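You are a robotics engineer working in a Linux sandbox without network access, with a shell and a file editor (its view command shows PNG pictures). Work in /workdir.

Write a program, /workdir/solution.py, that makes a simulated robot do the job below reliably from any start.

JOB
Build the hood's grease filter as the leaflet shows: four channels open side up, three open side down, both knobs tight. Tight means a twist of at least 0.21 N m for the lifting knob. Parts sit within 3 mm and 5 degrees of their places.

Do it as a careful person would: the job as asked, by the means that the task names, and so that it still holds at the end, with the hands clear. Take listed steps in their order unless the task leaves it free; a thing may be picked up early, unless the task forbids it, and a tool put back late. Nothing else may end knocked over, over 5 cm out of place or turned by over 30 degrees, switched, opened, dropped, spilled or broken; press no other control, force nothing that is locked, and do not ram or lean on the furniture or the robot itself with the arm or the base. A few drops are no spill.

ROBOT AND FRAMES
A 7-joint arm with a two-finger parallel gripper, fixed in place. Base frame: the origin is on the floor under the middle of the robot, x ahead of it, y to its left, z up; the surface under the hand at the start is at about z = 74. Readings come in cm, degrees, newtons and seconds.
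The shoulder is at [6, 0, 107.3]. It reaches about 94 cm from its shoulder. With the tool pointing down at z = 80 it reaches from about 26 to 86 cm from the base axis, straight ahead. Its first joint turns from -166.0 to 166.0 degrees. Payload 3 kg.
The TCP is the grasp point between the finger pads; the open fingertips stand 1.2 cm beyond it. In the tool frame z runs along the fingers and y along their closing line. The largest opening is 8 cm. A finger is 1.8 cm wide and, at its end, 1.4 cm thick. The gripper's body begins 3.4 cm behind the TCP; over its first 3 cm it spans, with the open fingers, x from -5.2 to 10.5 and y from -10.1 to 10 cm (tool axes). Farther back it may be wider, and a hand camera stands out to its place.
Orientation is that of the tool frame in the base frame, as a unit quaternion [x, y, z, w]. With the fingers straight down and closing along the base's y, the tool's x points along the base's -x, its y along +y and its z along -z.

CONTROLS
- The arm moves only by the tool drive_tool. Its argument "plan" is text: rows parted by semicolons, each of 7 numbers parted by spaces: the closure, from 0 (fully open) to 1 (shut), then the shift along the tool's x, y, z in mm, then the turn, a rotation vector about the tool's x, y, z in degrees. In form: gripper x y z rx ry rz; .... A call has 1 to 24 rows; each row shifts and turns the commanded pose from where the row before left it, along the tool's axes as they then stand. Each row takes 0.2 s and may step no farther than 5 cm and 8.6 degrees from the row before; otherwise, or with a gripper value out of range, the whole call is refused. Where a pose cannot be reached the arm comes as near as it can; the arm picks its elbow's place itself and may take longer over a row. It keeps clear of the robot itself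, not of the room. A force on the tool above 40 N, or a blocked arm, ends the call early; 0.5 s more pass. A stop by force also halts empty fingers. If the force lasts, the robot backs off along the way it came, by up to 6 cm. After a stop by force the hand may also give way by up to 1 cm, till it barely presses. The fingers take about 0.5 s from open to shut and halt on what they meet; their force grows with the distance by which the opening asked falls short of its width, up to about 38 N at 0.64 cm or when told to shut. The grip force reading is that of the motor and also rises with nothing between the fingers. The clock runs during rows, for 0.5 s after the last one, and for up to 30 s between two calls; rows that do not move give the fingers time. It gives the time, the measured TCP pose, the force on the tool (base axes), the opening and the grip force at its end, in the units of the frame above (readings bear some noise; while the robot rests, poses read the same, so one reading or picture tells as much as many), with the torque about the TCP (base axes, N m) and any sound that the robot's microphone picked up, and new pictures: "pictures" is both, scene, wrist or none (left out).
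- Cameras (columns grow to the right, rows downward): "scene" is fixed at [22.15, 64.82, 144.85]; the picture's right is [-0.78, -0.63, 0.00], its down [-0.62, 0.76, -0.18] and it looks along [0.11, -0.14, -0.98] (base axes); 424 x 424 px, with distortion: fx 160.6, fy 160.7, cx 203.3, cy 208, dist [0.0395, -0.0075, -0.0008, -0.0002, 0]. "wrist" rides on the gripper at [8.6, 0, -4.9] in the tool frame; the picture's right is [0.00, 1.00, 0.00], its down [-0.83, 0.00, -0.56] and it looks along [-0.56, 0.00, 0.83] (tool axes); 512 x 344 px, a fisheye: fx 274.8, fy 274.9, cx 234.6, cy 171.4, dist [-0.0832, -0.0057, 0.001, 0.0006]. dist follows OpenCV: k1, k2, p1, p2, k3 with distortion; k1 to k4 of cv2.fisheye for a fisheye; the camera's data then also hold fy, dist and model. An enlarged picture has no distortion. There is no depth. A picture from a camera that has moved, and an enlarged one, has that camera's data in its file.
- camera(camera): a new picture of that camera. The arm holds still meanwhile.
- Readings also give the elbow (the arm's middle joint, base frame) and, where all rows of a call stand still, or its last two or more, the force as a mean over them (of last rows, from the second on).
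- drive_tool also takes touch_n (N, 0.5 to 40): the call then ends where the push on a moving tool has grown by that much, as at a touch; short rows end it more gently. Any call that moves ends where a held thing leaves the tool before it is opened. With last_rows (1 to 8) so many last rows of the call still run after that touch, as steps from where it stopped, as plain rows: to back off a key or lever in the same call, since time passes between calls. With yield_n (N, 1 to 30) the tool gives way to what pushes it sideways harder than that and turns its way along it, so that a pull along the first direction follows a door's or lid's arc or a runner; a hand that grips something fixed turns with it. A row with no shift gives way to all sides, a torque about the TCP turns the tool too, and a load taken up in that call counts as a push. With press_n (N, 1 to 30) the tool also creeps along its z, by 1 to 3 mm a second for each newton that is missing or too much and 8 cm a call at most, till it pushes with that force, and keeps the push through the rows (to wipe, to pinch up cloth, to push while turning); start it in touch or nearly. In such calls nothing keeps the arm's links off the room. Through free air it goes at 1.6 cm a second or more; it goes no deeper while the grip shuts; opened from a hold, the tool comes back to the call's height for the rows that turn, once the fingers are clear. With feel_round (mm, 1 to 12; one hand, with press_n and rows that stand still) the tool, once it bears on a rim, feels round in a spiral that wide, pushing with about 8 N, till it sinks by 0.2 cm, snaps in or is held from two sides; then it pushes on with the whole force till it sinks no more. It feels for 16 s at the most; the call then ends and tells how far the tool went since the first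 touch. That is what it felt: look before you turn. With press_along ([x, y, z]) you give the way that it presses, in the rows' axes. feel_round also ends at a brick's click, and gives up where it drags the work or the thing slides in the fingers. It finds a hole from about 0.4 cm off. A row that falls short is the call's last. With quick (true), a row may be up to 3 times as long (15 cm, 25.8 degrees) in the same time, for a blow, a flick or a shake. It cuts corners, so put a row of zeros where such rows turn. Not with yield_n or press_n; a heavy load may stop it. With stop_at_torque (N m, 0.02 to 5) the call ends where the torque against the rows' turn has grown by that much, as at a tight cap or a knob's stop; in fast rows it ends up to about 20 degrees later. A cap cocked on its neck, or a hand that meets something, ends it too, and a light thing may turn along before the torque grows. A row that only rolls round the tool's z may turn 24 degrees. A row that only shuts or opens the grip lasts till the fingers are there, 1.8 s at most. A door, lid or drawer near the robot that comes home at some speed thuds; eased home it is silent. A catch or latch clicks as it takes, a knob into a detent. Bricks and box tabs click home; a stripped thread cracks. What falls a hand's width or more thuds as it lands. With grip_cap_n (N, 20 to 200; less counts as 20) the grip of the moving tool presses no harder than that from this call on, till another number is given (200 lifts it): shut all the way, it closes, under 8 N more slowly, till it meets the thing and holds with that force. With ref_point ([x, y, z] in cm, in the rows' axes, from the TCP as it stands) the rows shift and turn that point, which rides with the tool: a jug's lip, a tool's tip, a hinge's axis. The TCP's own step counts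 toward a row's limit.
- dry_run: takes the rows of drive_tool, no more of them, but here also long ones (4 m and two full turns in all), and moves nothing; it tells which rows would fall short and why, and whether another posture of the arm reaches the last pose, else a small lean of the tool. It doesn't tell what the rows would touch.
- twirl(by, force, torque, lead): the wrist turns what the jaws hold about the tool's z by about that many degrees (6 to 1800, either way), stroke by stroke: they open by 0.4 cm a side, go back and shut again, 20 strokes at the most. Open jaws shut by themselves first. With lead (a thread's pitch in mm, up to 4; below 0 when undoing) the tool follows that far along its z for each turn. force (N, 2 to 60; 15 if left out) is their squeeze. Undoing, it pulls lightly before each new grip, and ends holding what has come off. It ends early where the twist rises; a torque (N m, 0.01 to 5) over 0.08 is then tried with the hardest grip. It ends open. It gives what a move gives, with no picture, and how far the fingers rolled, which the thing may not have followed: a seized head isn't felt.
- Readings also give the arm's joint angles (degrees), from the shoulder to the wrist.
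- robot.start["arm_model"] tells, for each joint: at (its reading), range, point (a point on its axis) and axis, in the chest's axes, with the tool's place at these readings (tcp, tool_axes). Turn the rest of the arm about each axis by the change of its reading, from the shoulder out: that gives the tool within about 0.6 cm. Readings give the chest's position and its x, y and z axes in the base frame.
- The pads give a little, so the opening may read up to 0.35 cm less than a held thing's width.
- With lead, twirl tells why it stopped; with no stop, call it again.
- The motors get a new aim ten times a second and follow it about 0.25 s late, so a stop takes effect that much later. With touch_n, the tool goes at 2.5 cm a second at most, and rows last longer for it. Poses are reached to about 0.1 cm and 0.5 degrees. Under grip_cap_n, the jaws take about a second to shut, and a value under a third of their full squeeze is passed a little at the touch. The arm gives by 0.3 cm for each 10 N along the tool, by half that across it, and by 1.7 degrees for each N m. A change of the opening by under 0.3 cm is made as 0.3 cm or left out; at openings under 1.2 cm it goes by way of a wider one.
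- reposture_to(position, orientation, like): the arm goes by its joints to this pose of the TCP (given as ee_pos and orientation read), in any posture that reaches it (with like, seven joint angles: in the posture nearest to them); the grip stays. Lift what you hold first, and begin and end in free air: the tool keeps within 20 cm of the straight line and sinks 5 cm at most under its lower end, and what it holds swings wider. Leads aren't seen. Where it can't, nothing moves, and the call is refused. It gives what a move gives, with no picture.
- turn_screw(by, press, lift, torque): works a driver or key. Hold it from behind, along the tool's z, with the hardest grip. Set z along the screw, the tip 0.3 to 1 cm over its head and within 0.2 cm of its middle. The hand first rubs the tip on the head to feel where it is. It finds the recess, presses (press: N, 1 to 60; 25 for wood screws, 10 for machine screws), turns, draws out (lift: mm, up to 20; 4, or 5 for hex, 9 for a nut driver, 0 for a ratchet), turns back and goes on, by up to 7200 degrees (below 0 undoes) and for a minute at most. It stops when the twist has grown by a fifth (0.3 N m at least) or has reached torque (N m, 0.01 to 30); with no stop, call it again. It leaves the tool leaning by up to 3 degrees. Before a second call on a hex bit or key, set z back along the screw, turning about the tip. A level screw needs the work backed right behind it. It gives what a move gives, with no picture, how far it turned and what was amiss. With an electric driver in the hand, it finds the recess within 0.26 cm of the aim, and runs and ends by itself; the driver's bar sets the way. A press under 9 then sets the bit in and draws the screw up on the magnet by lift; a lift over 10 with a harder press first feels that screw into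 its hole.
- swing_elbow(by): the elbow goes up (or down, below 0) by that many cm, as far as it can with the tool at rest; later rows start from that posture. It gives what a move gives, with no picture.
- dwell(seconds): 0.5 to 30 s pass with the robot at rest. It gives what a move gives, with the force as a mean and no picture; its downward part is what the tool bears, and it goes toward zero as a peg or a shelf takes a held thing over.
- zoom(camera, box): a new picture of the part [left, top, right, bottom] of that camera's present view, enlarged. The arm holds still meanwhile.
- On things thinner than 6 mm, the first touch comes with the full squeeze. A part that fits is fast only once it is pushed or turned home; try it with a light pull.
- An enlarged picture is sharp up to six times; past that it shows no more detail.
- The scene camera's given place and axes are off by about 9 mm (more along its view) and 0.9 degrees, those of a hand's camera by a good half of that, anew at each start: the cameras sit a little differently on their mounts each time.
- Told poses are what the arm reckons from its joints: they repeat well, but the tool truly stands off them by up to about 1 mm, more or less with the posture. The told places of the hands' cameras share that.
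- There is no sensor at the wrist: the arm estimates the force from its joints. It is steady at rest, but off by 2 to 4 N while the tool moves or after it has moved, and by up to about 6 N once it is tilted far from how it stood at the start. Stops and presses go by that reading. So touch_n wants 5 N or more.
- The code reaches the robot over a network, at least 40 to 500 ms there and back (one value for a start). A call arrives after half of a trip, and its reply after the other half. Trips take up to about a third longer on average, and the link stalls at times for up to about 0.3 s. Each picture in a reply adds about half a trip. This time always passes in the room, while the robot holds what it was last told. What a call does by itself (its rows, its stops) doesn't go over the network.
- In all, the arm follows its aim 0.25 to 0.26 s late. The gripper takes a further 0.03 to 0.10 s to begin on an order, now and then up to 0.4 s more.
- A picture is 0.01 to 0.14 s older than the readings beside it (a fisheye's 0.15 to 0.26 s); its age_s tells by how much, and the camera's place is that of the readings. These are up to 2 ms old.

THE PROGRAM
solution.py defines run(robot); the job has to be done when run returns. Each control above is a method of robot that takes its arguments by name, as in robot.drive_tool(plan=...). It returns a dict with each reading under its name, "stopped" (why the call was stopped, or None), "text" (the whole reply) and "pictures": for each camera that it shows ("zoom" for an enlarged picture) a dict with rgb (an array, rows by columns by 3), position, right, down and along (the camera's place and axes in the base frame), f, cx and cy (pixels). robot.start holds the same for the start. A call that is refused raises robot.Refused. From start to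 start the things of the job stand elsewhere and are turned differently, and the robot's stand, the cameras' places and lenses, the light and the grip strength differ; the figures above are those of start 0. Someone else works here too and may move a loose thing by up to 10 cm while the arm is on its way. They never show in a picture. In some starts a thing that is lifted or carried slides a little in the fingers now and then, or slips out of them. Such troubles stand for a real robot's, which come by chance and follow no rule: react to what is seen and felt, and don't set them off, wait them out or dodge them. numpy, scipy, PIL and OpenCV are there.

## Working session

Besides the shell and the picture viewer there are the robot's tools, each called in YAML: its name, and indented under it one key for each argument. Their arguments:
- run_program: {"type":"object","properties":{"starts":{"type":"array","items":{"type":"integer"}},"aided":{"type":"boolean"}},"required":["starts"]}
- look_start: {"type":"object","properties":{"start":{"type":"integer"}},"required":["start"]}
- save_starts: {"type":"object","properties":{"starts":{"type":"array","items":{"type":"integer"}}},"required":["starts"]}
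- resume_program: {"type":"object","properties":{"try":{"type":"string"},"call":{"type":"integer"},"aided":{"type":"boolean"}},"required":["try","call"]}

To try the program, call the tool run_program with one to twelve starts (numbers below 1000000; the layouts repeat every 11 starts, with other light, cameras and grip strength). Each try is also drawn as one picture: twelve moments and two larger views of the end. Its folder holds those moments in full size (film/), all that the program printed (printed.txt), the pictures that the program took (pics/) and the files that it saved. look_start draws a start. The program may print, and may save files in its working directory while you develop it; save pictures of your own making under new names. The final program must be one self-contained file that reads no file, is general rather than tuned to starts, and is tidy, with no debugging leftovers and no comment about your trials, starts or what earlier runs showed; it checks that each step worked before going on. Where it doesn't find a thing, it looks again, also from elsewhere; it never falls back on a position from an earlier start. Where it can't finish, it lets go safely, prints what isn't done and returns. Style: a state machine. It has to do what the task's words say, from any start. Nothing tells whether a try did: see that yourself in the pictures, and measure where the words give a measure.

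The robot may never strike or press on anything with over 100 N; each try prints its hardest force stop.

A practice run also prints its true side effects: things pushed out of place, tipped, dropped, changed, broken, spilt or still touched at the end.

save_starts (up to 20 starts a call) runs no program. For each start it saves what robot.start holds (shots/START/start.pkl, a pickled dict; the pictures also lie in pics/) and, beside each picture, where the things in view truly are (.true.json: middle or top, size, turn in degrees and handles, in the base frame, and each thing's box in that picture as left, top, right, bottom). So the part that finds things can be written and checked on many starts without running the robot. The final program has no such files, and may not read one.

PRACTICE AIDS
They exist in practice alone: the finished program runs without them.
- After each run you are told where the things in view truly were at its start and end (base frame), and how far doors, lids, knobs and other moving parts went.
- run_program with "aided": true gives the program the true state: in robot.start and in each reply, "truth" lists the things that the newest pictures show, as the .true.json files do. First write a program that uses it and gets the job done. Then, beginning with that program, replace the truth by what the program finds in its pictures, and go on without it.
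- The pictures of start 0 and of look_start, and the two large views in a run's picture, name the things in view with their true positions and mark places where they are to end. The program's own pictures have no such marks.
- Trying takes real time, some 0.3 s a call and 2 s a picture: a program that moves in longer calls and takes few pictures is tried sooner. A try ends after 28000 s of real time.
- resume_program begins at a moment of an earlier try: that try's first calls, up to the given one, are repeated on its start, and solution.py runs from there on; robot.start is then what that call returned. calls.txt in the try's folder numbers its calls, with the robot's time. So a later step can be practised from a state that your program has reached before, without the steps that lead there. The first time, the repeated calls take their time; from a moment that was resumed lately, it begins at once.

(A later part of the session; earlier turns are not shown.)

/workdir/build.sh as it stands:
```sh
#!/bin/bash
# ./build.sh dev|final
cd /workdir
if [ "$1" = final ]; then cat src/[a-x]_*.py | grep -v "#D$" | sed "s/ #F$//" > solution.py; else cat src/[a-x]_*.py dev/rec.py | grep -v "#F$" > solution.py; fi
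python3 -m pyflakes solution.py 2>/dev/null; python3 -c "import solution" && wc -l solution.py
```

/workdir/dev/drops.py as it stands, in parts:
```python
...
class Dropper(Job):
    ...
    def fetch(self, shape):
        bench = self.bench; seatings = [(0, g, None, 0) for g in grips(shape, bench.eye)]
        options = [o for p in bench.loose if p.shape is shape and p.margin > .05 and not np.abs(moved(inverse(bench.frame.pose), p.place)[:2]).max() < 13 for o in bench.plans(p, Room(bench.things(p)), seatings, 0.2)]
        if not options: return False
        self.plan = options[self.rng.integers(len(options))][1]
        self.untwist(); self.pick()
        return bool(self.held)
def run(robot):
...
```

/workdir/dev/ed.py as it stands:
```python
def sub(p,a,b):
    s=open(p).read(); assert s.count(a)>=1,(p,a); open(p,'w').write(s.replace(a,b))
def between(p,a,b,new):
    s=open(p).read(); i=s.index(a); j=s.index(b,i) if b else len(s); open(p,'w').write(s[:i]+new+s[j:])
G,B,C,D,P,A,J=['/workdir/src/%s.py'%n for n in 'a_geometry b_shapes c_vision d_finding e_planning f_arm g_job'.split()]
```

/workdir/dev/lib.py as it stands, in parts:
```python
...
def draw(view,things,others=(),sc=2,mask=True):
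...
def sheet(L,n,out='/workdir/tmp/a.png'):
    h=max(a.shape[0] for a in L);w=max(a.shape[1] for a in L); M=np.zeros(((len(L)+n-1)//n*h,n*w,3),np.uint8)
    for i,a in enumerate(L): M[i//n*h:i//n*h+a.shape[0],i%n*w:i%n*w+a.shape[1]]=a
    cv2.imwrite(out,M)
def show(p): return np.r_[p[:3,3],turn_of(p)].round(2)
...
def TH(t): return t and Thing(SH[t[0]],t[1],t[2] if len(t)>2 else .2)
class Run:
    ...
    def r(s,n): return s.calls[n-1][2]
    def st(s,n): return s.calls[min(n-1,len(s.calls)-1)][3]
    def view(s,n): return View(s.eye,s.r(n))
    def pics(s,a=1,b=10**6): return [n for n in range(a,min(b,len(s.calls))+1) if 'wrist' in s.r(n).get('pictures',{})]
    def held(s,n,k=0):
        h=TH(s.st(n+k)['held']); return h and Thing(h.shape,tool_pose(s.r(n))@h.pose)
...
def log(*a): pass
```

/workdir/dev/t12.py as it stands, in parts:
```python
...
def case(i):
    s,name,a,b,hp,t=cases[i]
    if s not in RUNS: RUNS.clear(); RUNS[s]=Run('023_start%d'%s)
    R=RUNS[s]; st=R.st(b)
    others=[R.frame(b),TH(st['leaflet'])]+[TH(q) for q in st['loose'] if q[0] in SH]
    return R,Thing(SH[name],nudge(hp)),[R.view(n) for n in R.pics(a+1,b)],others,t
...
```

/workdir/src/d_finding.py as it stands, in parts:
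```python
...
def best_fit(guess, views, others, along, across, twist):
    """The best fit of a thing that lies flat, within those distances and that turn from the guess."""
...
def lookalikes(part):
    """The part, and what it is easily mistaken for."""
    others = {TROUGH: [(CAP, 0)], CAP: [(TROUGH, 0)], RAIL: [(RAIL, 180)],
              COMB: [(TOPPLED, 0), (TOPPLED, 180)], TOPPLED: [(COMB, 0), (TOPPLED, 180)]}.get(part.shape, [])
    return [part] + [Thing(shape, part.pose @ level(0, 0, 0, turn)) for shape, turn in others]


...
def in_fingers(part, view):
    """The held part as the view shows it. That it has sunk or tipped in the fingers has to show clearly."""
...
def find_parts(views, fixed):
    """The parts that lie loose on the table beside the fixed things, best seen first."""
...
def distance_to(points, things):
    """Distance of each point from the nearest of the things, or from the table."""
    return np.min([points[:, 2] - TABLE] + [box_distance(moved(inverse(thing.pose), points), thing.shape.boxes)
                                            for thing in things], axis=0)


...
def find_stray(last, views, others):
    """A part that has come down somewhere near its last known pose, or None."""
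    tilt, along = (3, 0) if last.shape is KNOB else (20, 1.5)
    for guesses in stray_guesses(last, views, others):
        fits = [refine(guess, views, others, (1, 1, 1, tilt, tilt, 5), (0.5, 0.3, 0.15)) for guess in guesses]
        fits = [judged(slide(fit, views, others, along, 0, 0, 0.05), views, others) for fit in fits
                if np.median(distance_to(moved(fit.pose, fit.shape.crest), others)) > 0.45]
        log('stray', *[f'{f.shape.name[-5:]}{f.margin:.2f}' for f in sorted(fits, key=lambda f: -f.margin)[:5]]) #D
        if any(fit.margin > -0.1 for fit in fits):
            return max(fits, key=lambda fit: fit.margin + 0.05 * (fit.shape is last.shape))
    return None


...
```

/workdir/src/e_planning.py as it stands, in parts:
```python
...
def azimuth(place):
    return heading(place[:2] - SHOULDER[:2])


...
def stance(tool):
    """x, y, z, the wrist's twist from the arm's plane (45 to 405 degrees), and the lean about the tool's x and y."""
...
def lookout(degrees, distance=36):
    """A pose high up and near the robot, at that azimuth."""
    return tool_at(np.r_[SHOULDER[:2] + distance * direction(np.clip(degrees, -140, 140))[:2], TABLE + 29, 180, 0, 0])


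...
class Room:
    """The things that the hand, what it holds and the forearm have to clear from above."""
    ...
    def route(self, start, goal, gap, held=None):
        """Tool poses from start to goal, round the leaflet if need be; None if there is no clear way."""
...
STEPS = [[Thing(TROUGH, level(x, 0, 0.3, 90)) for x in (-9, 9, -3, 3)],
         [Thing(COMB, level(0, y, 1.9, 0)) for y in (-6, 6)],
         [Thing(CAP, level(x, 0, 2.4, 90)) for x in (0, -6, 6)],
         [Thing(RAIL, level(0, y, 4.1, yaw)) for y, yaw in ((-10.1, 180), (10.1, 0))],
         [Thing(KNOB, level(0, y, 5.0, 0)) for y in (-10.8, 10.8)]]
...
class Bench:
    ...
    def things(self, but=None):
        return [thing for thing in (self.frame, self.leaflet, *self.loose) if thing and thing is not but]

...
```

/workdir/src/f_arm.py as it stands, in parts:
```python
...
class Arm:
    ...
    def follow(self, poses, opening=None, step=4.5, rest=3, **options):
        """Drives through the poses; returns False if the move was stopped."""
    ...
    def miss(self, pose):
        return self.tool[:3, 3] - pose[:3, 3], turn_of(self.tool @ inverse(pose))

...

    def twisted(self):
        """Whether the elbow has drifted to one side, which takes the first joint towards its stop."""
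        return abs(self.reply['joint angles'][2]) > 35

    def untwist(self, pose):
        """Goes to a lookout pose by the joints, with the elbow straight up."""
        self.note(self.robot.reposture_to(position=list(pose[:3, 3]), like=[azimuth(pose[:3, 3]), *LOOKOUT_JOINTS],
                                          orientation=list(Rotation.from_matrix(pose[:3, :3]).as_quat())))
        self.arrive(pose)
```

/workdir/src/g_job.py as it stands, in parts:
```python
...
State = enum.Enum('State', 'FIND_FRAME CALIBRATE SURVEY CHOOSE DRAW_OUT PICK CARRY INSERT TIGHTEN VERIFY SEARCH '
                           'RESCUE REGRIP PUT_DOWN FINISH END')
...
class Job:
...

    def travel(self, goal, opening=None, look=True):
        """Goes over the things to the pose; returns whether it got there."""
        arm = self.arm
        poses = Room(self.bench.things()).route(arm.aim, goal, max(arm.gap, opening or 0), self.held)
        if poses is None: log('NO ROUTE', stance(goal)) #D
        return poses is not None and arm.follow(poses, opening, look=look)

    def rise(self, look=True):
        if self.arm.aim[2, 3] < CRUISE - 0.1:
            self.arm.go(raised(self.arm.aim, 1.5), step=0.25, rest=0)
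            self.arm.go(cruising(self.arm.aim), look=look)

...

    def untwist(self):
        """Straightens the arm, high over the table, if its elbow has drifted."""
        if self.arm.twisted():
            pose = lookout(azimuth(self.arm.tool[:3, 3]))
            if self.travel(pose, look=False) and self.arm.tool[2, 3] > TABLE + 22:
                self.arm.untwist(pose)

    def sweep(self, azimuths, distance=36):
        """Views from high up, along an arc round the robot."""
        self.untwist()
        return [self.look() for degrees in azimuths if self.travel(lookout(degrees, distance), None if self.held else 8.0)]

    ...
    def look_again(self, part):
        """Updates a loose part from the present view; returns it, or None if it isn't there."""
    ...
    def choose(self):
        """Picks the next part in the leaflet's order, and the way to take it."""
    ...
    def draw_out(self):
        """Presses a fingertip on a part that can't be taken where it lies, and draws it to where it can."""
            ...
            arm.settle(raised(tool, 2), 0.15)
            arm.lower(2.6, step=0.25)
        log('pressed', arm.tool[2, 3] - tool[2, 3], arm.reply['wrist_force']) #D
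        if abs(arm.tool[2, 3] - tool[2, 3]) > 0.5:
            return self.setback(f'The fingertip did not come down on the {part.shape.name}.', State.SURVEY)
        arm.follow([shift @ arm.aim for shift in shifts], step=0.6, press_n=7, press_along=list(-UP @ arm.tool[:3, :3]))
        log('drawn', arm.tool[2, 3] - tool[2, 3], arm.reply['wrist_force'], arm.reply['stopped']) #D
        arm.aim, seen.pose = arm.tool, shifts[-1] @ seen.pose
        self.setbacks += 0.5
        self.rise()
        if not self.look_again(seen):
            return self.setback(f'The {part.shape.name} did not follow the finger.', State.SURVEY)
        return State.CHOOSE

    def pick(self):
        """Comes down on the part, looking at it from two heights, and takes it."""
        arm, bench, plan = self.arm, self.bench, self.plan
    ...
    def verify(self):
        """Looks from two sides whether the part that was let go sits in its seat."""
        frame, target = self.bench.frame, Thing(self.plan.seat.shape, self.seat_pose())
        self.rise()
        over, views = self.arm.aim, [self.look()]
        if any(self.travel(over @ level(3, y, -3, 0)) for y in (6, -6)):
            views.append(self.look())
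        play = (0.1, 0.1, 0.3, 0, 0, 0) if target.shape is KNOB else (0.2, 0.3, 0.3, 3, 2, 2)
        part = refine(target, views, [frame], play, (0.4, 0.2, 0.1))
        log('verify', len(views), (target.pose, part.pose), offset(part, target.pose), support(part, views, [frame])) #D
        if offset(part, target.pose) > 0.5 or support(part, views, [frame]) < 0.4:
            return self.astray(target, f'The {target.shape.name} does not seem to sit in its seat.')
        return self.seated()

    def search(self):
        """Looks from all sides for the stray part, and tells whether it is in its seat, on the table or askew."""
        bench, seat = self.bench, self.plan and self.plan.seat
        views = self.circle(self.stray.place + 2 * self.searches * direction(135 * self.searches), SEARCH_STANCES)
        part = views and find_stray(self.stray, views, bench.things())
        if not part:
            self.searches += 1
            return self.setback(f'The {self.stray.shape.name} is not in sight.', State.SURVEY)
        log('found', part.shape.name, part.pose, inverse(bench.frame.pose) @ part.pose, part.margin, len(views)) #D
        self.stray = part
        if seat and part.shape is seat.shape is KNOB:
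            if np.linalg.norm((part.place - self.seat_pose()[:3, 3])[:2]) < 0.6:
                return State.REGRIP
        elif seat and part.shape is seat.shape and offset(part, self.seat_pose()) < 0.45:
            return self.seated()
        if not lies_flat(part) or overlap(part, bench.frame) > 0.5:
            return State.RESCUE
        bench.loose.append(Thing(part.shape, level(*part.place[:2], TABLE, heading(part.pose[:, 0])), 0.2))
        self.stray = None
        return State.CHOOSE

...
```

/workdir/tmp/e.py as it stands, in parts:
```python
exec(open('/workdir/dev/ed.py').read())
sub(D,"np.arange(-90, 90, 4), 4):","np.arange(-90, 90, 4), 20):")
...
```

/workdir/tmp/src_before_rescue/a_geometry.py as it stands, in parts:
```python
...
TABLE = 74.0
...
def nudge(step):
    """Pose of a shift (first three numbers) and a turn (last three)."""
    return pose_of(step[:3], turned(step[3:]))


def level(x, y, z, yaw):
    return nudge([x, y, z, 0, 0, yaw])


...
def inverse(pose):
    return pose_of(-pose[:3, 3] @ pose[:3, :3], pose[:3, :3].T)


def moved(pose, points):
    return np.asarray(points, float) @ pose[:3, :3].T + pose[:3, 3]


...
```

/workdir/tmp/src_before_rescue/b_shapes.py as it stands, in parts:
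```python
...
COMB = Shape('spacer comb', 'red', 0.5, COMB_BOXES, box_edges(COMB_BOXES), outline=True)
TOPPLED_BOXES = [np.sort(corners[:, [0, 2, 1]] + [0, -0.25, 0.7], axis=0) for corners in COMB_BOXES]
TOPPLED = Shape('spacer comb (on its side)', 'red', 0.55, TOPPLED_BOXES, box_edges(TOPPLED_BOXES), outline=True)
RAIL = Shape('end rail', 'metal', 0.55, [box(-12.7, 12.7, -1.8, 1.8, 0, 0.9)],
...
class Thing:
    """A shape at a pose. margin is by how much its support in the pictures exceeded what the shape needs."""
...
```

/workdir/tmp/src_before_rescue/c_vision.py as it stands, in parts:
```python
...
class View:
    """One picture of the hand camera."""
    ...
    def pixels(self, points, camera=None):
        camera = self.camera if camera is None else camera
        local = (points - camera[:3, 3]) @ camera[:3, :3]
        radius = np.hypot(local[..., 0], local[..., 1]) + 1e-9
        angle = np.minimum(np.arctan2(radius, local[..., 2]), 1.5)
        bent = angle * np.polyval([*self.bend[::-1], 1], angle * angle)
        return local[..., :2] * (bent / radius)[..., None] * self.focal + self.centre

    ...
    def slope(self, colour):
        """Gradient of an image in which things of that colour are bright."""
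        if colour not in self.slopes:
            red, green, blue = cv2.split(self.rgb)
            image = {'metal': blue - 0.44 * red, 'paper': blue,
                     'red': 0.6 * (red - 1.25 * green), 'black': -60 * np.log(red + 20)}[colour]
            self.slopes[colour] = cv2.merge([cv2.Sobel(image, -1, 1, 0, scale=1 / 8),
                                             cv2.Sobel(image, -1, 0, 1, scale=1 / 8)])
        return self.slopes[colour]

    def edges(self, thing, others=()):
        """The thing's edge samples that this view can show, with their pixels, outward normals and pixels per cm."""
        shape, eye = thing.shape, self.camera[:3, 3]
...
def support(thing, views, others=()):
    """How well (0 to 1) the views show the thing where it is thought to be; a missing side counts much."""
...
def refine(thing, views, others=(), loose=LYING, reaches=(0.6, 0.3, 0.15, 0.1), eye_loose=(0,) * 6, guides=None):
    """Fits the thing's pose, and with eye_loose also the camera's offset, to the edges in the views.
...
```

```bash
cd /workdir && python3 - <<'EOF'
exec(open('/workdir/dev/ed.py').read())
between(A,"    def twisted(self):","    def untwist(",'''    def twisted(self):
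        """Whether the elbow has drifted to one side, which takes the first joint towards its stop."""
        return abs(self.reply['joint angles'][2]) > 35

    def cramped(self, pose):
        """Whether the tool has fallen short of the pose, or the first joint is near its stop."""
        shift, turn = self.miss(pose)
        return np.linalg.norm(shift) > 1 or np.linalg.norm(turn) > 4 or abs(self.reply['joint angles'][0]) > 150

''')
between(J,"    def travel(self","    def rise(self",'''    def cross(self, goal, opening=None, look=False):
        """Goes over the things to the pose; returns False if there is no way, or the move was stopped."""
        arm = self.arm
        poses = Room(self.bench.things()).route(arm.aim, goal, max(arm.gap, opening or 0), self.held)
        if poses is None: log('NO ROUTE', stance(goal)) #D
        return poses is not None and arm.follow(poses, opening, look=look)

    def untwist(self, towards):
        """Straightens the arm high over the table, facing that pose; returns whether it could."""
        pose = lookout(azimuth(towards[:3, 3]))
        log('untwist', self.arm.reply['joint angles']) #D
        if clear := self.cross(pose) and self.arm.tool[2, 3] > TABLE + 22:
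            self.arm.untwist(pose)
        return clear

    def travel(self, goal, opening=None, look=True):
        """Crosses to the pose, straightening the arm on the way if need be; returns whether it got there."""
        if self.arm.twisted() and not self.held:
            self.untwist(goal)
        if not self.cross(goal, opening, look):
            return False
        return not self.arm.cramped(goal) or (self.untwist(goal) and self.cross(goal, opening, look)
                                              and not self.arm.cramped(goal))

''')
between(J,"    def untwist(self):","    def sweep(self","")
sub(J,"        self.untwist()\n","")
sub('/workdir/dev/drops.py',"self.untwist(); ","")
sub(J,'''        if any(self.travel(over @ level(3, y, -3, 0)) for y in (6, -6)):''','''        if any(self.cross(over @ level(3, y, -3, 0), look=True) for y in (6, -6)):''')
EOF
cat > tmp/k.py <<'EOF'
import sys
__name__='x'
exec(open('/workdir/dev/t12.py').read())
L=[]
for name in ['018_start%d'%k for k in range(24,33)]+['023_start3','023_start5','016_start22']:
    R=Run(name); v=R.view(R.pics()[1]); r,g,b=cv2.split(v.rgb); red=(r-g)/(r+g+20)
    L.append(np.hstack([v.rgb[...,::-1].astype(np.uint8),cv2.applyColorMap(np.clip(red*400,0,255).astype(np.uint8),cv2.COLORMAP_TURBO)])[::2,::2])
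    print(name,np.percentile(red[v.clear>0],[50,90,97,99,99.8]).round(2))
sheet(L,3)
EOF
python3 tmp/k.py
```

```text
018_start24 [0.08 0.12 0.21 0.24 0.53]
018_start25 [0.09 0.13 0.22 0.3  0.6 ]
018_start26 [0.08 0.11 0.2  0.34 0.63]
018_start27 [0.06 0.08 0.17 0.26 0.57]
018_start28 [0.11 0.14 0.22 0.29 0.37]
018_start29 [0.07 0.11 0.22 0.24 0.27]
018_start30 [0.1  0.13 0.22 0.29 0.62]
018_start31 [0.08 0.11 0.23 0.28 0.51]
018_start32 [0.07 0.1  0.16 0.21 0.36]
023_start3 [0.08 0.11 0.18 0.23 0.52]
023_start5 [0.06 0.09 0.12 0.26 0.56]
016_start22 [0.08 0.11 0.2  0.26 0.58]
```

View /workdir/tmp/a.png

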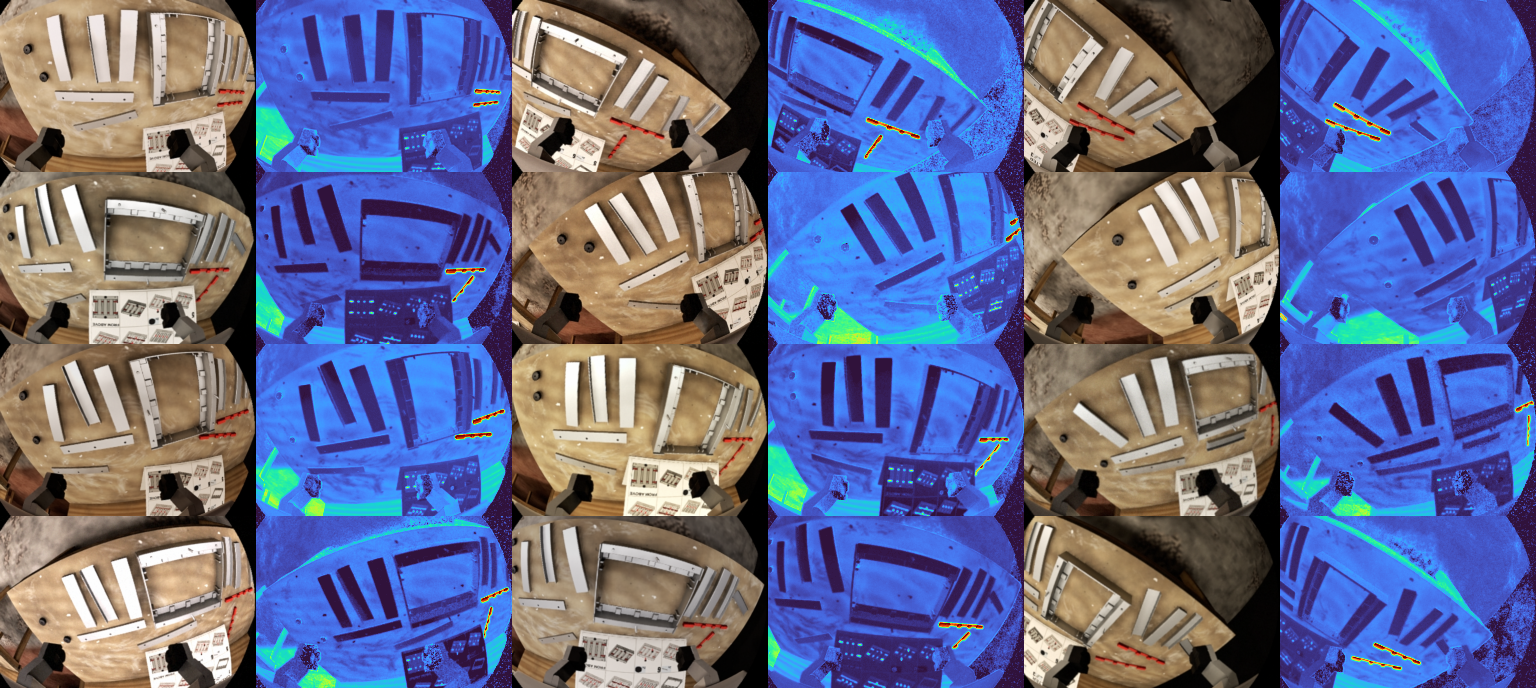

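```bash
cd /workdir && cat > tmp/k.py <<'EOF'
import sys
__name__='x'
exec(open('/workdir/dev/t12.py').read())
R,last,views,others,t=case(21)
R2=Run('026_start2'); R2.eye.mount=R.eye.mount; v2=[View(R.eye,R2.r(n)) for n in R2.pics()]
for vs in (views,v2,v2[:1],v2[1:2],v2[2:3]):
  print(len(vs),[(f.shape.name[-5:],show(f.pose)[[0,1,5]].round(1).tolist(),round(float(f.margin),2)) for f in [best_fit(Thing(sh,level(56.8,51.1,74,yaw)),vs,others,2,1.5,5) for sh,yaw in ((TOPPLED,-82),(TOPPLED,98),(COMB,98))]])
  print('   up',[(f.shape.name[-5:],round(float(f.margin),2)) for f in [best_fit(Thing(sh,level(67.8,55.2,74,yaw)),vs,others[:2],2,1.5,5) for sh,yaw in ((TOPPLED,-93),(TOPPLED,87),(COMB,87))]])
f=find_stray(last,v2,others); print(f.shape.name,show(f.pose),f.margin)
for name in ['018_start24','018_start25','018_start28','018_start32']:
    R=Run(name); ns=[n for n in R.pics() if 'survey' in R.st(n)['state']][:5]; st=R.st(ns[-1]+2); fx=[TH(st['frame']),TH(st['leaflet'])]
    print(name,[(p.shape.name[-5:],round(float(p.margin),2)) for p in find_parts([R.view(n) for n in ns],fx) if p.shape.colour=='red'])
    ns=[n for n in R.pics() if R.st(n)['state'][1]=='pick' and R.st(n)['plan'][0][0]==COMB.name and not R.st(n)['held']]
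    print('     ',[[round(float(best_fit(g,[R.view(n)],fx,2.5,1.5,9).margin),2) for g in lookalikes(TH(R.st(n)['plan'][0]))] for n in ns])
EOF
python3 tmp/k.py; python3 - <<'EOF'
exec(open('/workdir/dev/ed.py').read())
sub(C,'''                                             cv2.Sobel(image, -1, 0, 1, scale=1 / 8)])
''','''                                             cv2.Sobel(image, -1, 0, 1, scale=1 / 8)])
            if colour == 'red':
                reds = ((red - green) / (red + green + 20) > 0.28).astype(np.float32)
                self.slopes[colour] *= cv2.morphologyEx(reds, cv2.MORPH_GRADIENT, np.ones((7, 7)))[..., None]
''')
EOF
echo; python3 tmp/k.py
```

```text
5 [('side)', [56.3, 51.0, -81.4], 0.05), ('side)', [57.4, 51.2, 98.6], 0.19), (' comb', [56.9, 51.0, 98.4], 0.16)]
   up [('side)', 0.09), ('side)', -0.01), (' comb', 0.31)]
5 [('side)', [56.3, 51.0, -81.5], -0.04), ('side)', [57.4, 51.2, 98.5], 0.19), (' comb', [56.8, 51.1, 98.4], 0.13)]
   up [('side)', 0.11), ('side)', -0.07), (' comb', 0.29)]
1 [('side)', [56.3, 51.0, -81.6], -0.06), ('side)', [57.4, 51.1, 98.4], 0.13), (' comb', [56.9, 51.1, 98.3], 0.09)]
   up [('side)', 0.16), ('side)', -0.23), (' comb', 0.27)]
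1 [('side)', [56.3, 51.0, -81.5], -0.11), ('side)', [57.4, 51.2, 98.5], 0.14), (' comb', [56.8, 51.1, 98.5], -0.07)]
   up [('side)', 0.23), ('side)', -0.14), (' comb', 0.3)]
1 [('side)', [56.3, 51.0, -81.5], 0.02), ('side)', [57.4, 51.2, 98.5], 0.19), (' comb', [56.9, 51.1, 98.7], 0.21)]
   up [('side)', 0.09), ('side)', -0.15), (' comb', 0.24)]
spacer comb [ 67.85  55.18  74.41   6.53  -3.86 -92.71] 0.24140778225913972
018_start24 [(' comb', 0.31), (' comb', 0.29)]
      [[0.33, 0.04, 0.07], [0.33, -0.03, -0.01], [0.32, 0.02, 0.05], [0.33, -0.03, -0.09]]
018_start25 [(' comb', 0.28), (' comb', 0.26)]
      [[0.36, 0.11, 0.09], [0.36, -0.0, 0.08], [0.28, -0.01, -0.0], [0.28, 0.02, -0.02]]
018_start28 [(' comb', 0.3), (' comb', 0.28)]
      []
018_start32 [(' comb', 0.3), (' comb', 0.25)]
      [[0.34, 0.06, 0.09], [0.33, -0.03, 0.01], [0.22, 0.06, -0.1], [0.19, -0.06, -0.09]]

5 [('side)', [56.3, 51.0, -81.4], 0.04), ('side)', [57.4, 51.2, 98.6], 0.19), (' comb', [56.9, 51.0, 98.1], 0.18)]
   up [('side)', 0.05), ('side)', -0.02), (' comb', 0.31)]
5 [('side)', [56.3, 51.0, -81.5], -0.07), ('side)', [57.4, 51.2, 98.4], 0.19), (' comb', [56.8, 51.1, 98.4], 0.12)]
   up [('side)', 0.08), ('side)', -0.1), (' comb', 0.29)]
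1 [('side)', [56.3, 51.0, -81.6], -0.08), ('side)', [57.4, 51.1, 98.4], 0.13), (' comb', [56.9, 51.1, 98.3], 0.07)]
   up [('side)', 0.15), ('side)', -0.23), (' comb', 0.27)]
1 [('side)', [56.3, 51.0, -81.5], -0.15), ('side)', [57.4, 51.2, 98.5], 0.14), (' comb', [56.8, 51.1, 98.5], -0.09)]
   up [('side)', 0.23), ('side)', -0.19), (' comb', 0.3)]
1 [('side)', [56.3, 51.0, -81.5], 0.01), ('side)', [57.4, 51.2, 98.5], 0.19), (' comb', [56.9, 51.1, 98.7], 0.2)]
   up [('side)', 0.02), ('side)', -0.13), (' comb', 0.24)]
spacer comb [ 67.85  55.22  74.32   5.51  -3.46 -92.78] 0.25568237374408165
018_start24 [(' comb', 0.31), (' comb', 0.29)]
      [[0.33, -0.03, -0.02], [0.33, -0.06, -0.08], [0.32, -0.03, -0.04], [0.33, -0.06, -0.08]]
018_start25 [(' comb', 0.28), (' comb', 0.26)]
      [[0.36, 0.02, -0.0], [0.36, -0.03, 0.03], [0.28, -0.06, -0.11], [0.28, -0.04, -0.05]]
018_start28 [(' comb', 0.3), (' comb', 0.28)]
      []
018_start32 [(' comb', 0.3), (' comb', 0.25)]
      [[0.34, -0.01, 0.01], [0.33, -0.05, -0.05], [0.23, -0.1, -0.11], [0.18, -0.13, -0.13]]
```

```bash
cd /workdir && cat > tmp/k2.py <<'EOF'
import sys
__name__='x'
exec(open('/workdir/dev/t12.py').read())
R,last,views,others,t=case(21)
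R2=Run('026_start2'); v2=[View(R.eye,R2.r(n)) for n in R2.pics()]
f=best_fit(Thing(TOPPLED,level(56.8,51.1,74,98)),v2,others,2,1.5,5)
g=refine(f,v2,others,(1,1,1,20,20,5)); print(show(f.pose),f.margin,show(g.pose),support(g,v2,others))
L=[]
for v in v2[:4]:
    im=draw(v,[f],others,3,False); p=v.pixels(moved(f.pose,TOPPLED.cloud))*3; x0,y0=np.maximum(p.min(0)-30,0).astype(int); x1,y1=(p.max(0)+30).astype(int); im=im[y0:y1,x0:x1]
    L.append(im if im.shape[1]>im.shape[0] else np.rot90(im))
sheet(L,1)
EOF
python3 tmp/k2.py
```

```text
[57.39 51.17 74.    0.    0.   98.45] 0.1909997662744931 [57.41 51.16 74.1  -0.72 -0.93 98.49] 0.7454222887146983
```

View /workdir/tmp/a.png

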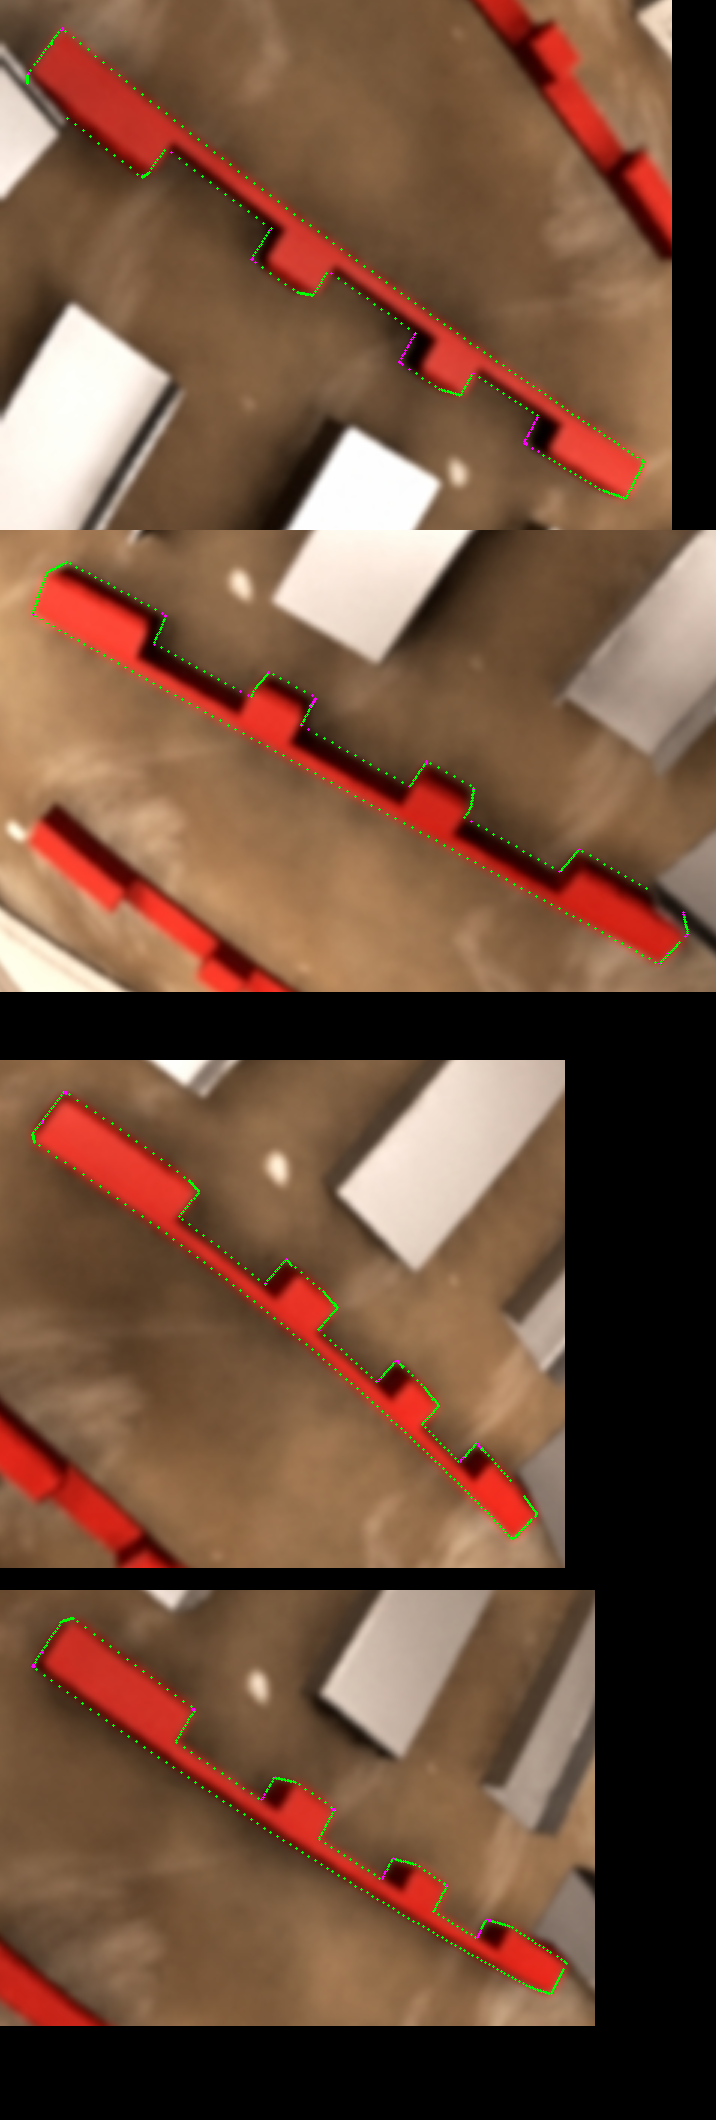

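```bash
cd /workdir && cat > tmp/k3.py <<'EOF'
import sys
__name__='x'
exec(open('/workdir/dev/t12.py').read())
old=View.slope
def mk(a,b):
    def slope(self,colour):
        if colour!='red': return old(self,colour)
        if (a,b) not in self.slopes:
            red,green,blue=cv2.split(self.rgb); image=a*(red-1.25*green)+b*(red-green)/(red+green+20)
            self.slopes[a,b]=cv2.merge([cv2.Sobel(image, -1, 1, 0, scale=1 / 8),cv2.Sobel(image, -1, 0, 1, scale=1 / 8)])
        return self.slopes[a,b]
    return slope
R,last,views,others,t=case(21)
R2=Run('026_start2'); v2=[View(R.eye,R2.r(n)) for n in R2.pics()]
D=[]
for name in ['018_start24','018_start25','018_start30','018_start32']:
    R=Run(name); ns=[n for n in R.pics() if 'survey' in R.st(n)['state']][:5]; st=R.st(ns[-1]+2); fx=[TH(st['frame']),TH(st['leaflet'])]
    pk=[(R.view(n),TH(R.st(n)['plan'][0])) for n in R.pics() if R.st(n)['state'][1]=='pick' and R.st(n)['plan'][0][0]==COMB.name and not R.st(n)['held']]
    hd=[(R.view(n),R.held(n)) for n in R.pics() if R.st(n)['state'][1]=='carry' and R.st(n)['held'] and R.st(n)['held'][0]==COMB.name]
    D.append((name,[R.view(n) for n in ns],fx,pk,hd))
ref={}
for a,b in ((0.6,0),(0,50),(0.1,40)):
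  View.slope=mk(a,b); print('=====',a,b)
  for vs in (v2,v2[:1],v2[1:2],v2[2:3],v2[3:4]):
    print(len(vs),[round(float(support(f,vs,others)),2) for f in [best_fit(Thing(sh,level(56.8,51.1,74,yaw)),vs,others,2,1.5,5) for sh,yaw in ((TOPPLED,-82),(TOPPLED,98),(COMB,98))]],'   up',[round(float(support(f,vs,others[:2])),2) for f in [best_fit(Thing(sh,level(67.8,55.2,74,yaw)),vs,others[:2],2,1.5,5) for sh,yaw in ((TOPPLED,-93),(TOPPLED,87),(COMB,87))]])
  for name,sv,fx,pk,hd in D:
    print(name,[(p.shape.name[-5:],round(float(p.margin),2)) for p in find_parts(sv,fx) if p.shape.colour=='red'],[[round(float(best_fit(g,[v],fx,2.5,1.5,9).margin),2) for g in lookalikes(p)] for v,p in pk])
    P=[best_fit(p,[v],fx,2.5,1.5,9).pose for v,p in pk]+[in_fingers(p,v).pose for v,p in hd]
    ref.setdefault(name,P); d=np.array([show(inverse(r)@p) for r,p in zip(ref[name],P)]); print('     pick',np.abs(d[:len(pk)]).max(0),'held',np.abs(d[len(pk):]).max(0))
EOF
python3 tmp/k3.py
```

```text
===== 0.6 0
5 [0.51, 0.74, 0.63]    up [0.66, 0.48, 0.79]
1 [0.49, 0.68, 0.59]    up [0.71, 0.32, 0.77]
1 [0.44, 0.69, 0.43]    up [0.78, 0.41, 0.8]
1 [0.57, 0.74, 0.71]    up [0.64, 0.4, 0.74]
1 [0.55, 0.74, 0.66]    up [0.6, 0.56, 0.8]
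018_start24 [(' comb', 0.31), (' comb', 0.29)] [[0.33, 0.04, 0.07], [0.33, -0.03, -0.01], [0.32, 0.02, 0.05], [0.33, -0.03, -0.09]]
     pick [0. 0. 0. 0. 0. 0.] held [0. 0. 0. 0. 0. 0.]
018_start25 [(' comb', 0.28), (' comb', 0.26)] [[0.36, 0.11, 0.09], [0.36, -0.0, 0.08], [0.28, -0.01, -0.0], [0.28, 0.02, -0.02]]
     pick [0. 0. 0. 0. 0. 0.] held [0. 0. 0. 0. 0. 0.]
018_start30 [(' comb', 0.28), (' comb', 0.28)] [[0.36, 0.08, -0.02], [0.37, -0.01, 0.06], [0.37, 0.08, -0.02], [0.37, 0.0, 0.06]]
     pick [0. 0. 0. 0. 0. 0.] held [0. 0. 0. 0. 0. 0.]
018_start32 [(' comb', 0.3), (' comb', 0.25)] [[0.34, 0.06, 0.09], [0.33, -0.03, 0.01], [0.22, 0.06, -0.1], [0.19, -0.06, -0.09]]
     pick [0. 0. 0. 0. 0. 0.] held [0. 0. 0. 0. 0. 0.]
===== 0 50
5 [0.42, 0.66, 0.56]    up [0.56, 0.45, 0.69]
1 [0.41, 0.61, 0.46]    up [0.61, 0.37, 0.67]
1 [0.31, 0.66, 0.4]    up [0.67, 0.42, 0.68]
1 [0.49, 0.66, 0.53]    up [0.52, 0.41, 0.65]
1 [0.51, 0.69, 0.56]    up [0.52, 0.53, 0.7]
018_start24 [(' comb', 0.2), (' comb', 0.19)] [[0.25, -0.11, -0.03], [0.26, -0.08, -0.08], [0.25, -0.03, -0.16], [0.25, -0.06, -0.1]]
     pick [0.06 0.01 0.   0.   0.   0.04] held [0.03 0.01 0.01 0.01 0.   0.2 ]
018_start25 [(' comb', 0.17), (' comb', 0.17)] [[0.27, 0.05, -0.01], [0.29, -0.02, 0.01], [0.26, -0.04, 0.02], [0.25, 0.01, -0.04]]
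     pick [0.2  0.01 0.   0.   0.   0.1 ] held [0.03 0.01 0.05 0.03 0.   0.14]
018_start30 [(' comb', 0.18), (' comb', 0.17)] [[0.29, 0.01, -0.04], [0.3, -0.03, 0.01], [0.29, 0.04, -0.11], [0.29, -0.04, -0.02]]
     pick [0.05 0.01 0.   0.   0.   0.09] held [0.08 0.01 0.03 0.02 0.   0.2 ]
018_start32 [(' comb', 0.19), (' comb', 0.15)] [[0.27, 0.0, 0.02], [0.26, -0.05, -0.04], [0.23, -0.01, -0.11], [0.2, -0.08, -0.1]]
     pick [0.87 0.16 0.   0.   0.   0.57] held [0.04 0.01 0.03 0.02 0.   0.1 ]
===== 0.1 40
5 [0.45, 0.69, 0.57]    up [0.59, 0.44, 0.72]
1 [0.43, 0.64, 0.44]    up [0.64, 0.32, 0.71]
1 [0.35, 0.67, 0.38]    up [0.72, 0.38, 0.72]
1 [0.52, 0.69, 0.64]    up [0.56, 0.38, 0.68]
1 [0.52, 0.71, 0.6]    up [0.53, 0.52, 0.74]
018_start24 [(' comb', 0.23), (' comb', 0.22)] [[0.27, -0.1, -0.01], [0.27, -0.06, -0.09], [0.26, -0.03, -0.14], [0.27, -0.06, -0.11]]
     pick [0.04 0.01 0.   0.   0.   0.03] held [0.03 0.   0.01 0.01 0.   0.17]
018_start25 [(' comb', 0.21), (' comb', 0.2)] [[0.3, 0.06, 0.01], [0.31, -0.02, 0.03], [0.27, -0.05, -0.0], [0.27, 0.0, -0.05]]
     pick [0.18 0.   0.   0.   0.   0.04] held [0.03 0.01 0.04 0.03 0.   0.1 ]
018_start30 [(' comb', 0.21), (' comb', 0.2)] [[0.31, 0.01, -0.1], [0.31, -0.03, -0.01], [0.31, 0.05, -0.09], [0.31, -0.04, -0.01]]
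     pick [0.03 0.01 0.   0.   0.   0.07] held [0.06 0.01 0.04 0.02 0.   0.18]
018_start32 [(' comb', 0.22), (' comb', 0.18)] [[0.28, -0.0, 0.03], [0.28, -0.05, -0.04], [0.22, -0.03, -0.13], [0.19, -0.08, -0.1]]
     pick [0.87 0.16 0.   0.   0.   0.59] held [0.03 0.01 0.03 0.01 0.   0.1 ]
```

```bash
cd /workdir && python3 - <<'EOF'
exec(open('/workdir/dev/ed.py').read())
sub(B,"'red', 0.55, TOPPLED","'red', 0.52, TOPPLED")
sub(D,"if np.median(distance_to(moved(fit.pose, fit.shape.crest), others)) > 0.45]","if np.quantile(distance_to(moved(fit.pose, fit.shape.crest), others), 0.3) > 0.5]")
sub(J,'''        part = views and find_stray(self.stray, views, bench.things())
''','''        for other in bench.loose if views else ():
            if np.linalg.norm(other.place - self.stray.place) < 25:
                other.pose = refine(other, views, [bench.frame], (0.5, 0.5, 0, 0, 0, 2)).pose
        part = views and find_stray(self.stray, views, bench.things())
''')
sub(J,'''        self.setbacks += 0.5
        self.rise()
        if not self.look_again(seen):
''','''        self.setbacks += 0.5
        self.rise()
        if seen.shape is TOPPLED:
            bench.loose.remove(seen)
            self.stray = Thing(COMB, seen.pose)
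            return State.SEARCH
        if not self.look_again(seen):
''')
sub('/workdir/dev/t12.py',"        f=find_stray","        for o in others[2:]:\n            if np.linalg.norm(o.place-last.place)<25: o.pose=refine(o,views,others[:1],(0.5,0.5,0,0,0,2)).pose\n        f=find_stray")
EOF
timeout 570 python3 dev/t12.py 5 6 14 17 21 24 25 27 28 29 30 32 33 34 35 36 37 40 41 42 43 44 46 2>&1 | sed 's/np.float64//g; s/array//g' | grep -v RESCUE
cat > tmp/sn.py <<'EOF'
job.held=None
job.stray=Thing(COMB,nudge([60.53,50.77,81.34,0.75,0.53,-94.91]))
print(job.search())
bench.filled=list(STEPS[0]); bench.loose=[p for p in bench.loose if p.shape is not COMB]
print(job.choose())
print(job.draw_out())
print(job.search())
EOF
python3 dev/mk.py 023_start2 126 tmp/sn.py
```

```text
5 0 side up) 6 4s ('side up)', '0.26', ([49.5, 17.4, 76.5]), 'tilt 2') | truth ([52.3, 14.7, 74.8], 180)
6 1 cer comb 5 7s ('cer comb', '0.31', ([22.7, 72.5, 74.9]), 'tilt 1') | truth ([22.7, 72.5, 74.8], 0)
14 1 side up) 6 4s ('side up)', '0.35', ([23.2, 51.9, 75.8]), 'tilt 26') | truth ([23.2, 52.0, 75.7], 28)
17 2 cer comb 5 7s ('cer comb', '0.29', ([60.5, 51.8, 75. ]), 'tilt 1') | truth ([60.5, 51.7, 74.8], 0)
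21 2 cer comb 5 5s None | truth ([56.8, 51.1, 74.7], 90)
24 2 end rail 6 2s ('end rail', '0.30', ([41.4, 42.5, 76.1]), 'tilt 0') | truth ([41.4, 42.5, 76.0], 0)
25 2 side up) 6 4s ('side up)', '0.37', ([43.8, -8.7, 76.3]), 'tilt 14') | truth None
27 4 side up) 6 4s ('side up)', '0.22', ([31. , 33.9, 77.1]), 'tilt 13') | truth None
28 4 de down) 6 4s ('de down)', '0.28', ([56.6, 24.4, 75.2]), 'tilt 10') | truth None
29 4 ing knob 6 1s ('ing knob', '-0.07', ([31.2, 42. , 75.4]), 'tilt 1') | truth None
30 5 cer comb 6 7s ('cer comb', '0.29', ([26.6, 35.3, 78. ]), 'tilt 8') | truth None
32 5 de down) 6 4s ('de down)', '0.12', ([39.3, 33.9, 79.7]), 'tilt 21') | truth ([39.3, 34.0, 79.6], 156)
33 5 ing knob 5 1s ('ing knob', '0.12', ([35.4, 48.6, 79. ]), 'tilt 1') | truth ([35.3, 48.6, 79.0], 0)
34 6 cer comb 6 7s ('cer comb', '0.30', ([48.5, 15.2, 78.4]), 'tilt 45') | truth ([48.5, 15.1, 78.2], 49)
35 6 de down) 6 4s ('de down)', '0.17', ([ 46.2, -29.8,  75.5]), 'tilt 21') | truth ([46.1, -29.8, 75.6], 155)
36 6 end rail 5 2s ('end rail', '0.26', ([38.8, -0.9, 79. ]), 'tilt 12') | truth ([38.8, -1.0, 79.0], 13)
37 7 de down) 6 4s ('de down)', '0.13', ([30.9, 44. , 78.5]), 'tilt 15') | truth None
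40 8 de down) 6 4s ('de down)', '0.23', ([55.1, 10.7, 78.6]), 'tilt 16') | truth ([55.1, 10.7, 78.6], 161)
41 8 end rail 6 2s ('end rail', '0.30', ([ 61.7, -22.6,  75.2]), 'tilt 10') | truth ([61.8, -22.6, 75.1], 11)
42 8 ing knob 5 1s ('ing knob', '0.02', ([38. ,  8.2, 75.9]), 'tilt 1') | truth ([37.9, 8.2, 75.9], 25)
43 9 end rail 6 2s ('end rail', '0.06', ([46.9, 12.9, 79. ]), 'tilt 13') | truth ([47.1, 12.9, 78.9], 14)
44 9 ing knob 6 1s ('ing knob', '0.11', ([55.3, 30.3, 79. ]), 'tilt 1') | truth ([55.4, 30.4, 79.0], 0)
46 10 ing knob 5 1s ('ing knob', '0.17', ([23.1, 30.3, 79.9]), 'tilt 1') | truth ([23.1, 30.3, 79.9], 0)
['fetch'] 0 None [57.92, 42.86, 92.92]
```

resume_program:
  try: "023_start2"
  call: 126
  aided: true

```text
start 2: the program ran to its end; ended at 390 s after 15 calls; force stops 0; side effects: none; picture: runs/027_start2/film.png
truly, at the start (base frame, cm): filter frame middle [46.7, 19.4, 77.2], turned 7.0 degrees; baffle channel middle [45.9, 37.7, 74.8], turned -83.0 degrees; baffle channel middle [45.5, -5.5, 74.8], turned 93.0 degrees; baffle channel middle [41.4, 55.3, 74.8], turned -84.0 degrees; baffle channel middle [52.3, 71.3, 74.8], turned 0.0 degrees; baffle channel middle [44.4, 1.5, 74.8], turned 87.0 degrees; baffle channel middle [44.2, 46.6, 74.8], turned 97.0 degrees; baffle channel middle [43.8, -16.6, 74.8], turned 92.0 degrees; spacer comb middle [60.4, 51.7, 74.8], turned -95.0 degrees; end rail middle [60.1, -9.2, 74.4], turned -92.0 degrees; spacer comb middle [67.8, 55.2, 74.8], turned 87.0 degrees; end rail middle [72.4, -6.8, 74.4], turned -70.0 degrees; lifting knob middle [42.0, -27.7, 74.9], turned -63.0 degrees; lifting knob middle [52.0, -24.0, 74.9], turned 121.0 degrees
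truly, at the end (base frame, cm): filter frame middle [46.7, 19.4, 77.2], turned 7.0 degrees; baffle channel middle [45.9, 37.7, 74.8], turned -83.0 degrees; baffle channel middle [45.5, -5.5, 74.8], turned 93.0 degrees; baffle channel middle [41.4, 55.3, 74.8], turned -84.0 degrees; baffle channel middle [52.2, 71.3, 74.8], turned -1.0 degrees; baffle channel middle [44.4, 1.5, 74.8], turned 87.0 degrees; baffle channel middle [44.2, 46.6, 74.8], turned 97.0 degrees; baffle channel middle [43.8, -16.6, 74.8], turned 92.0 degrees; spacer comb middle [56.8, 51.1, 74.7], turned -82.0 degrees; end rail middle [60.1, -9.2, 74.4], turned -92.0 degrees; spacer comb middle [67.8, 55.2, 74.8], turned 87.0 degrees; end rail middle [72.4, -6.8, 74.4], turned -70.0 degrees; lifting knob middle [41.9, -27.7, 74.9], turned -63.0 degrees; leaflet middle [84.2, 30.3, 87.3], turned -84.0 degrees
State.RESCUE
State.SEARCH
State.SURVEY
State.RESCUE
```

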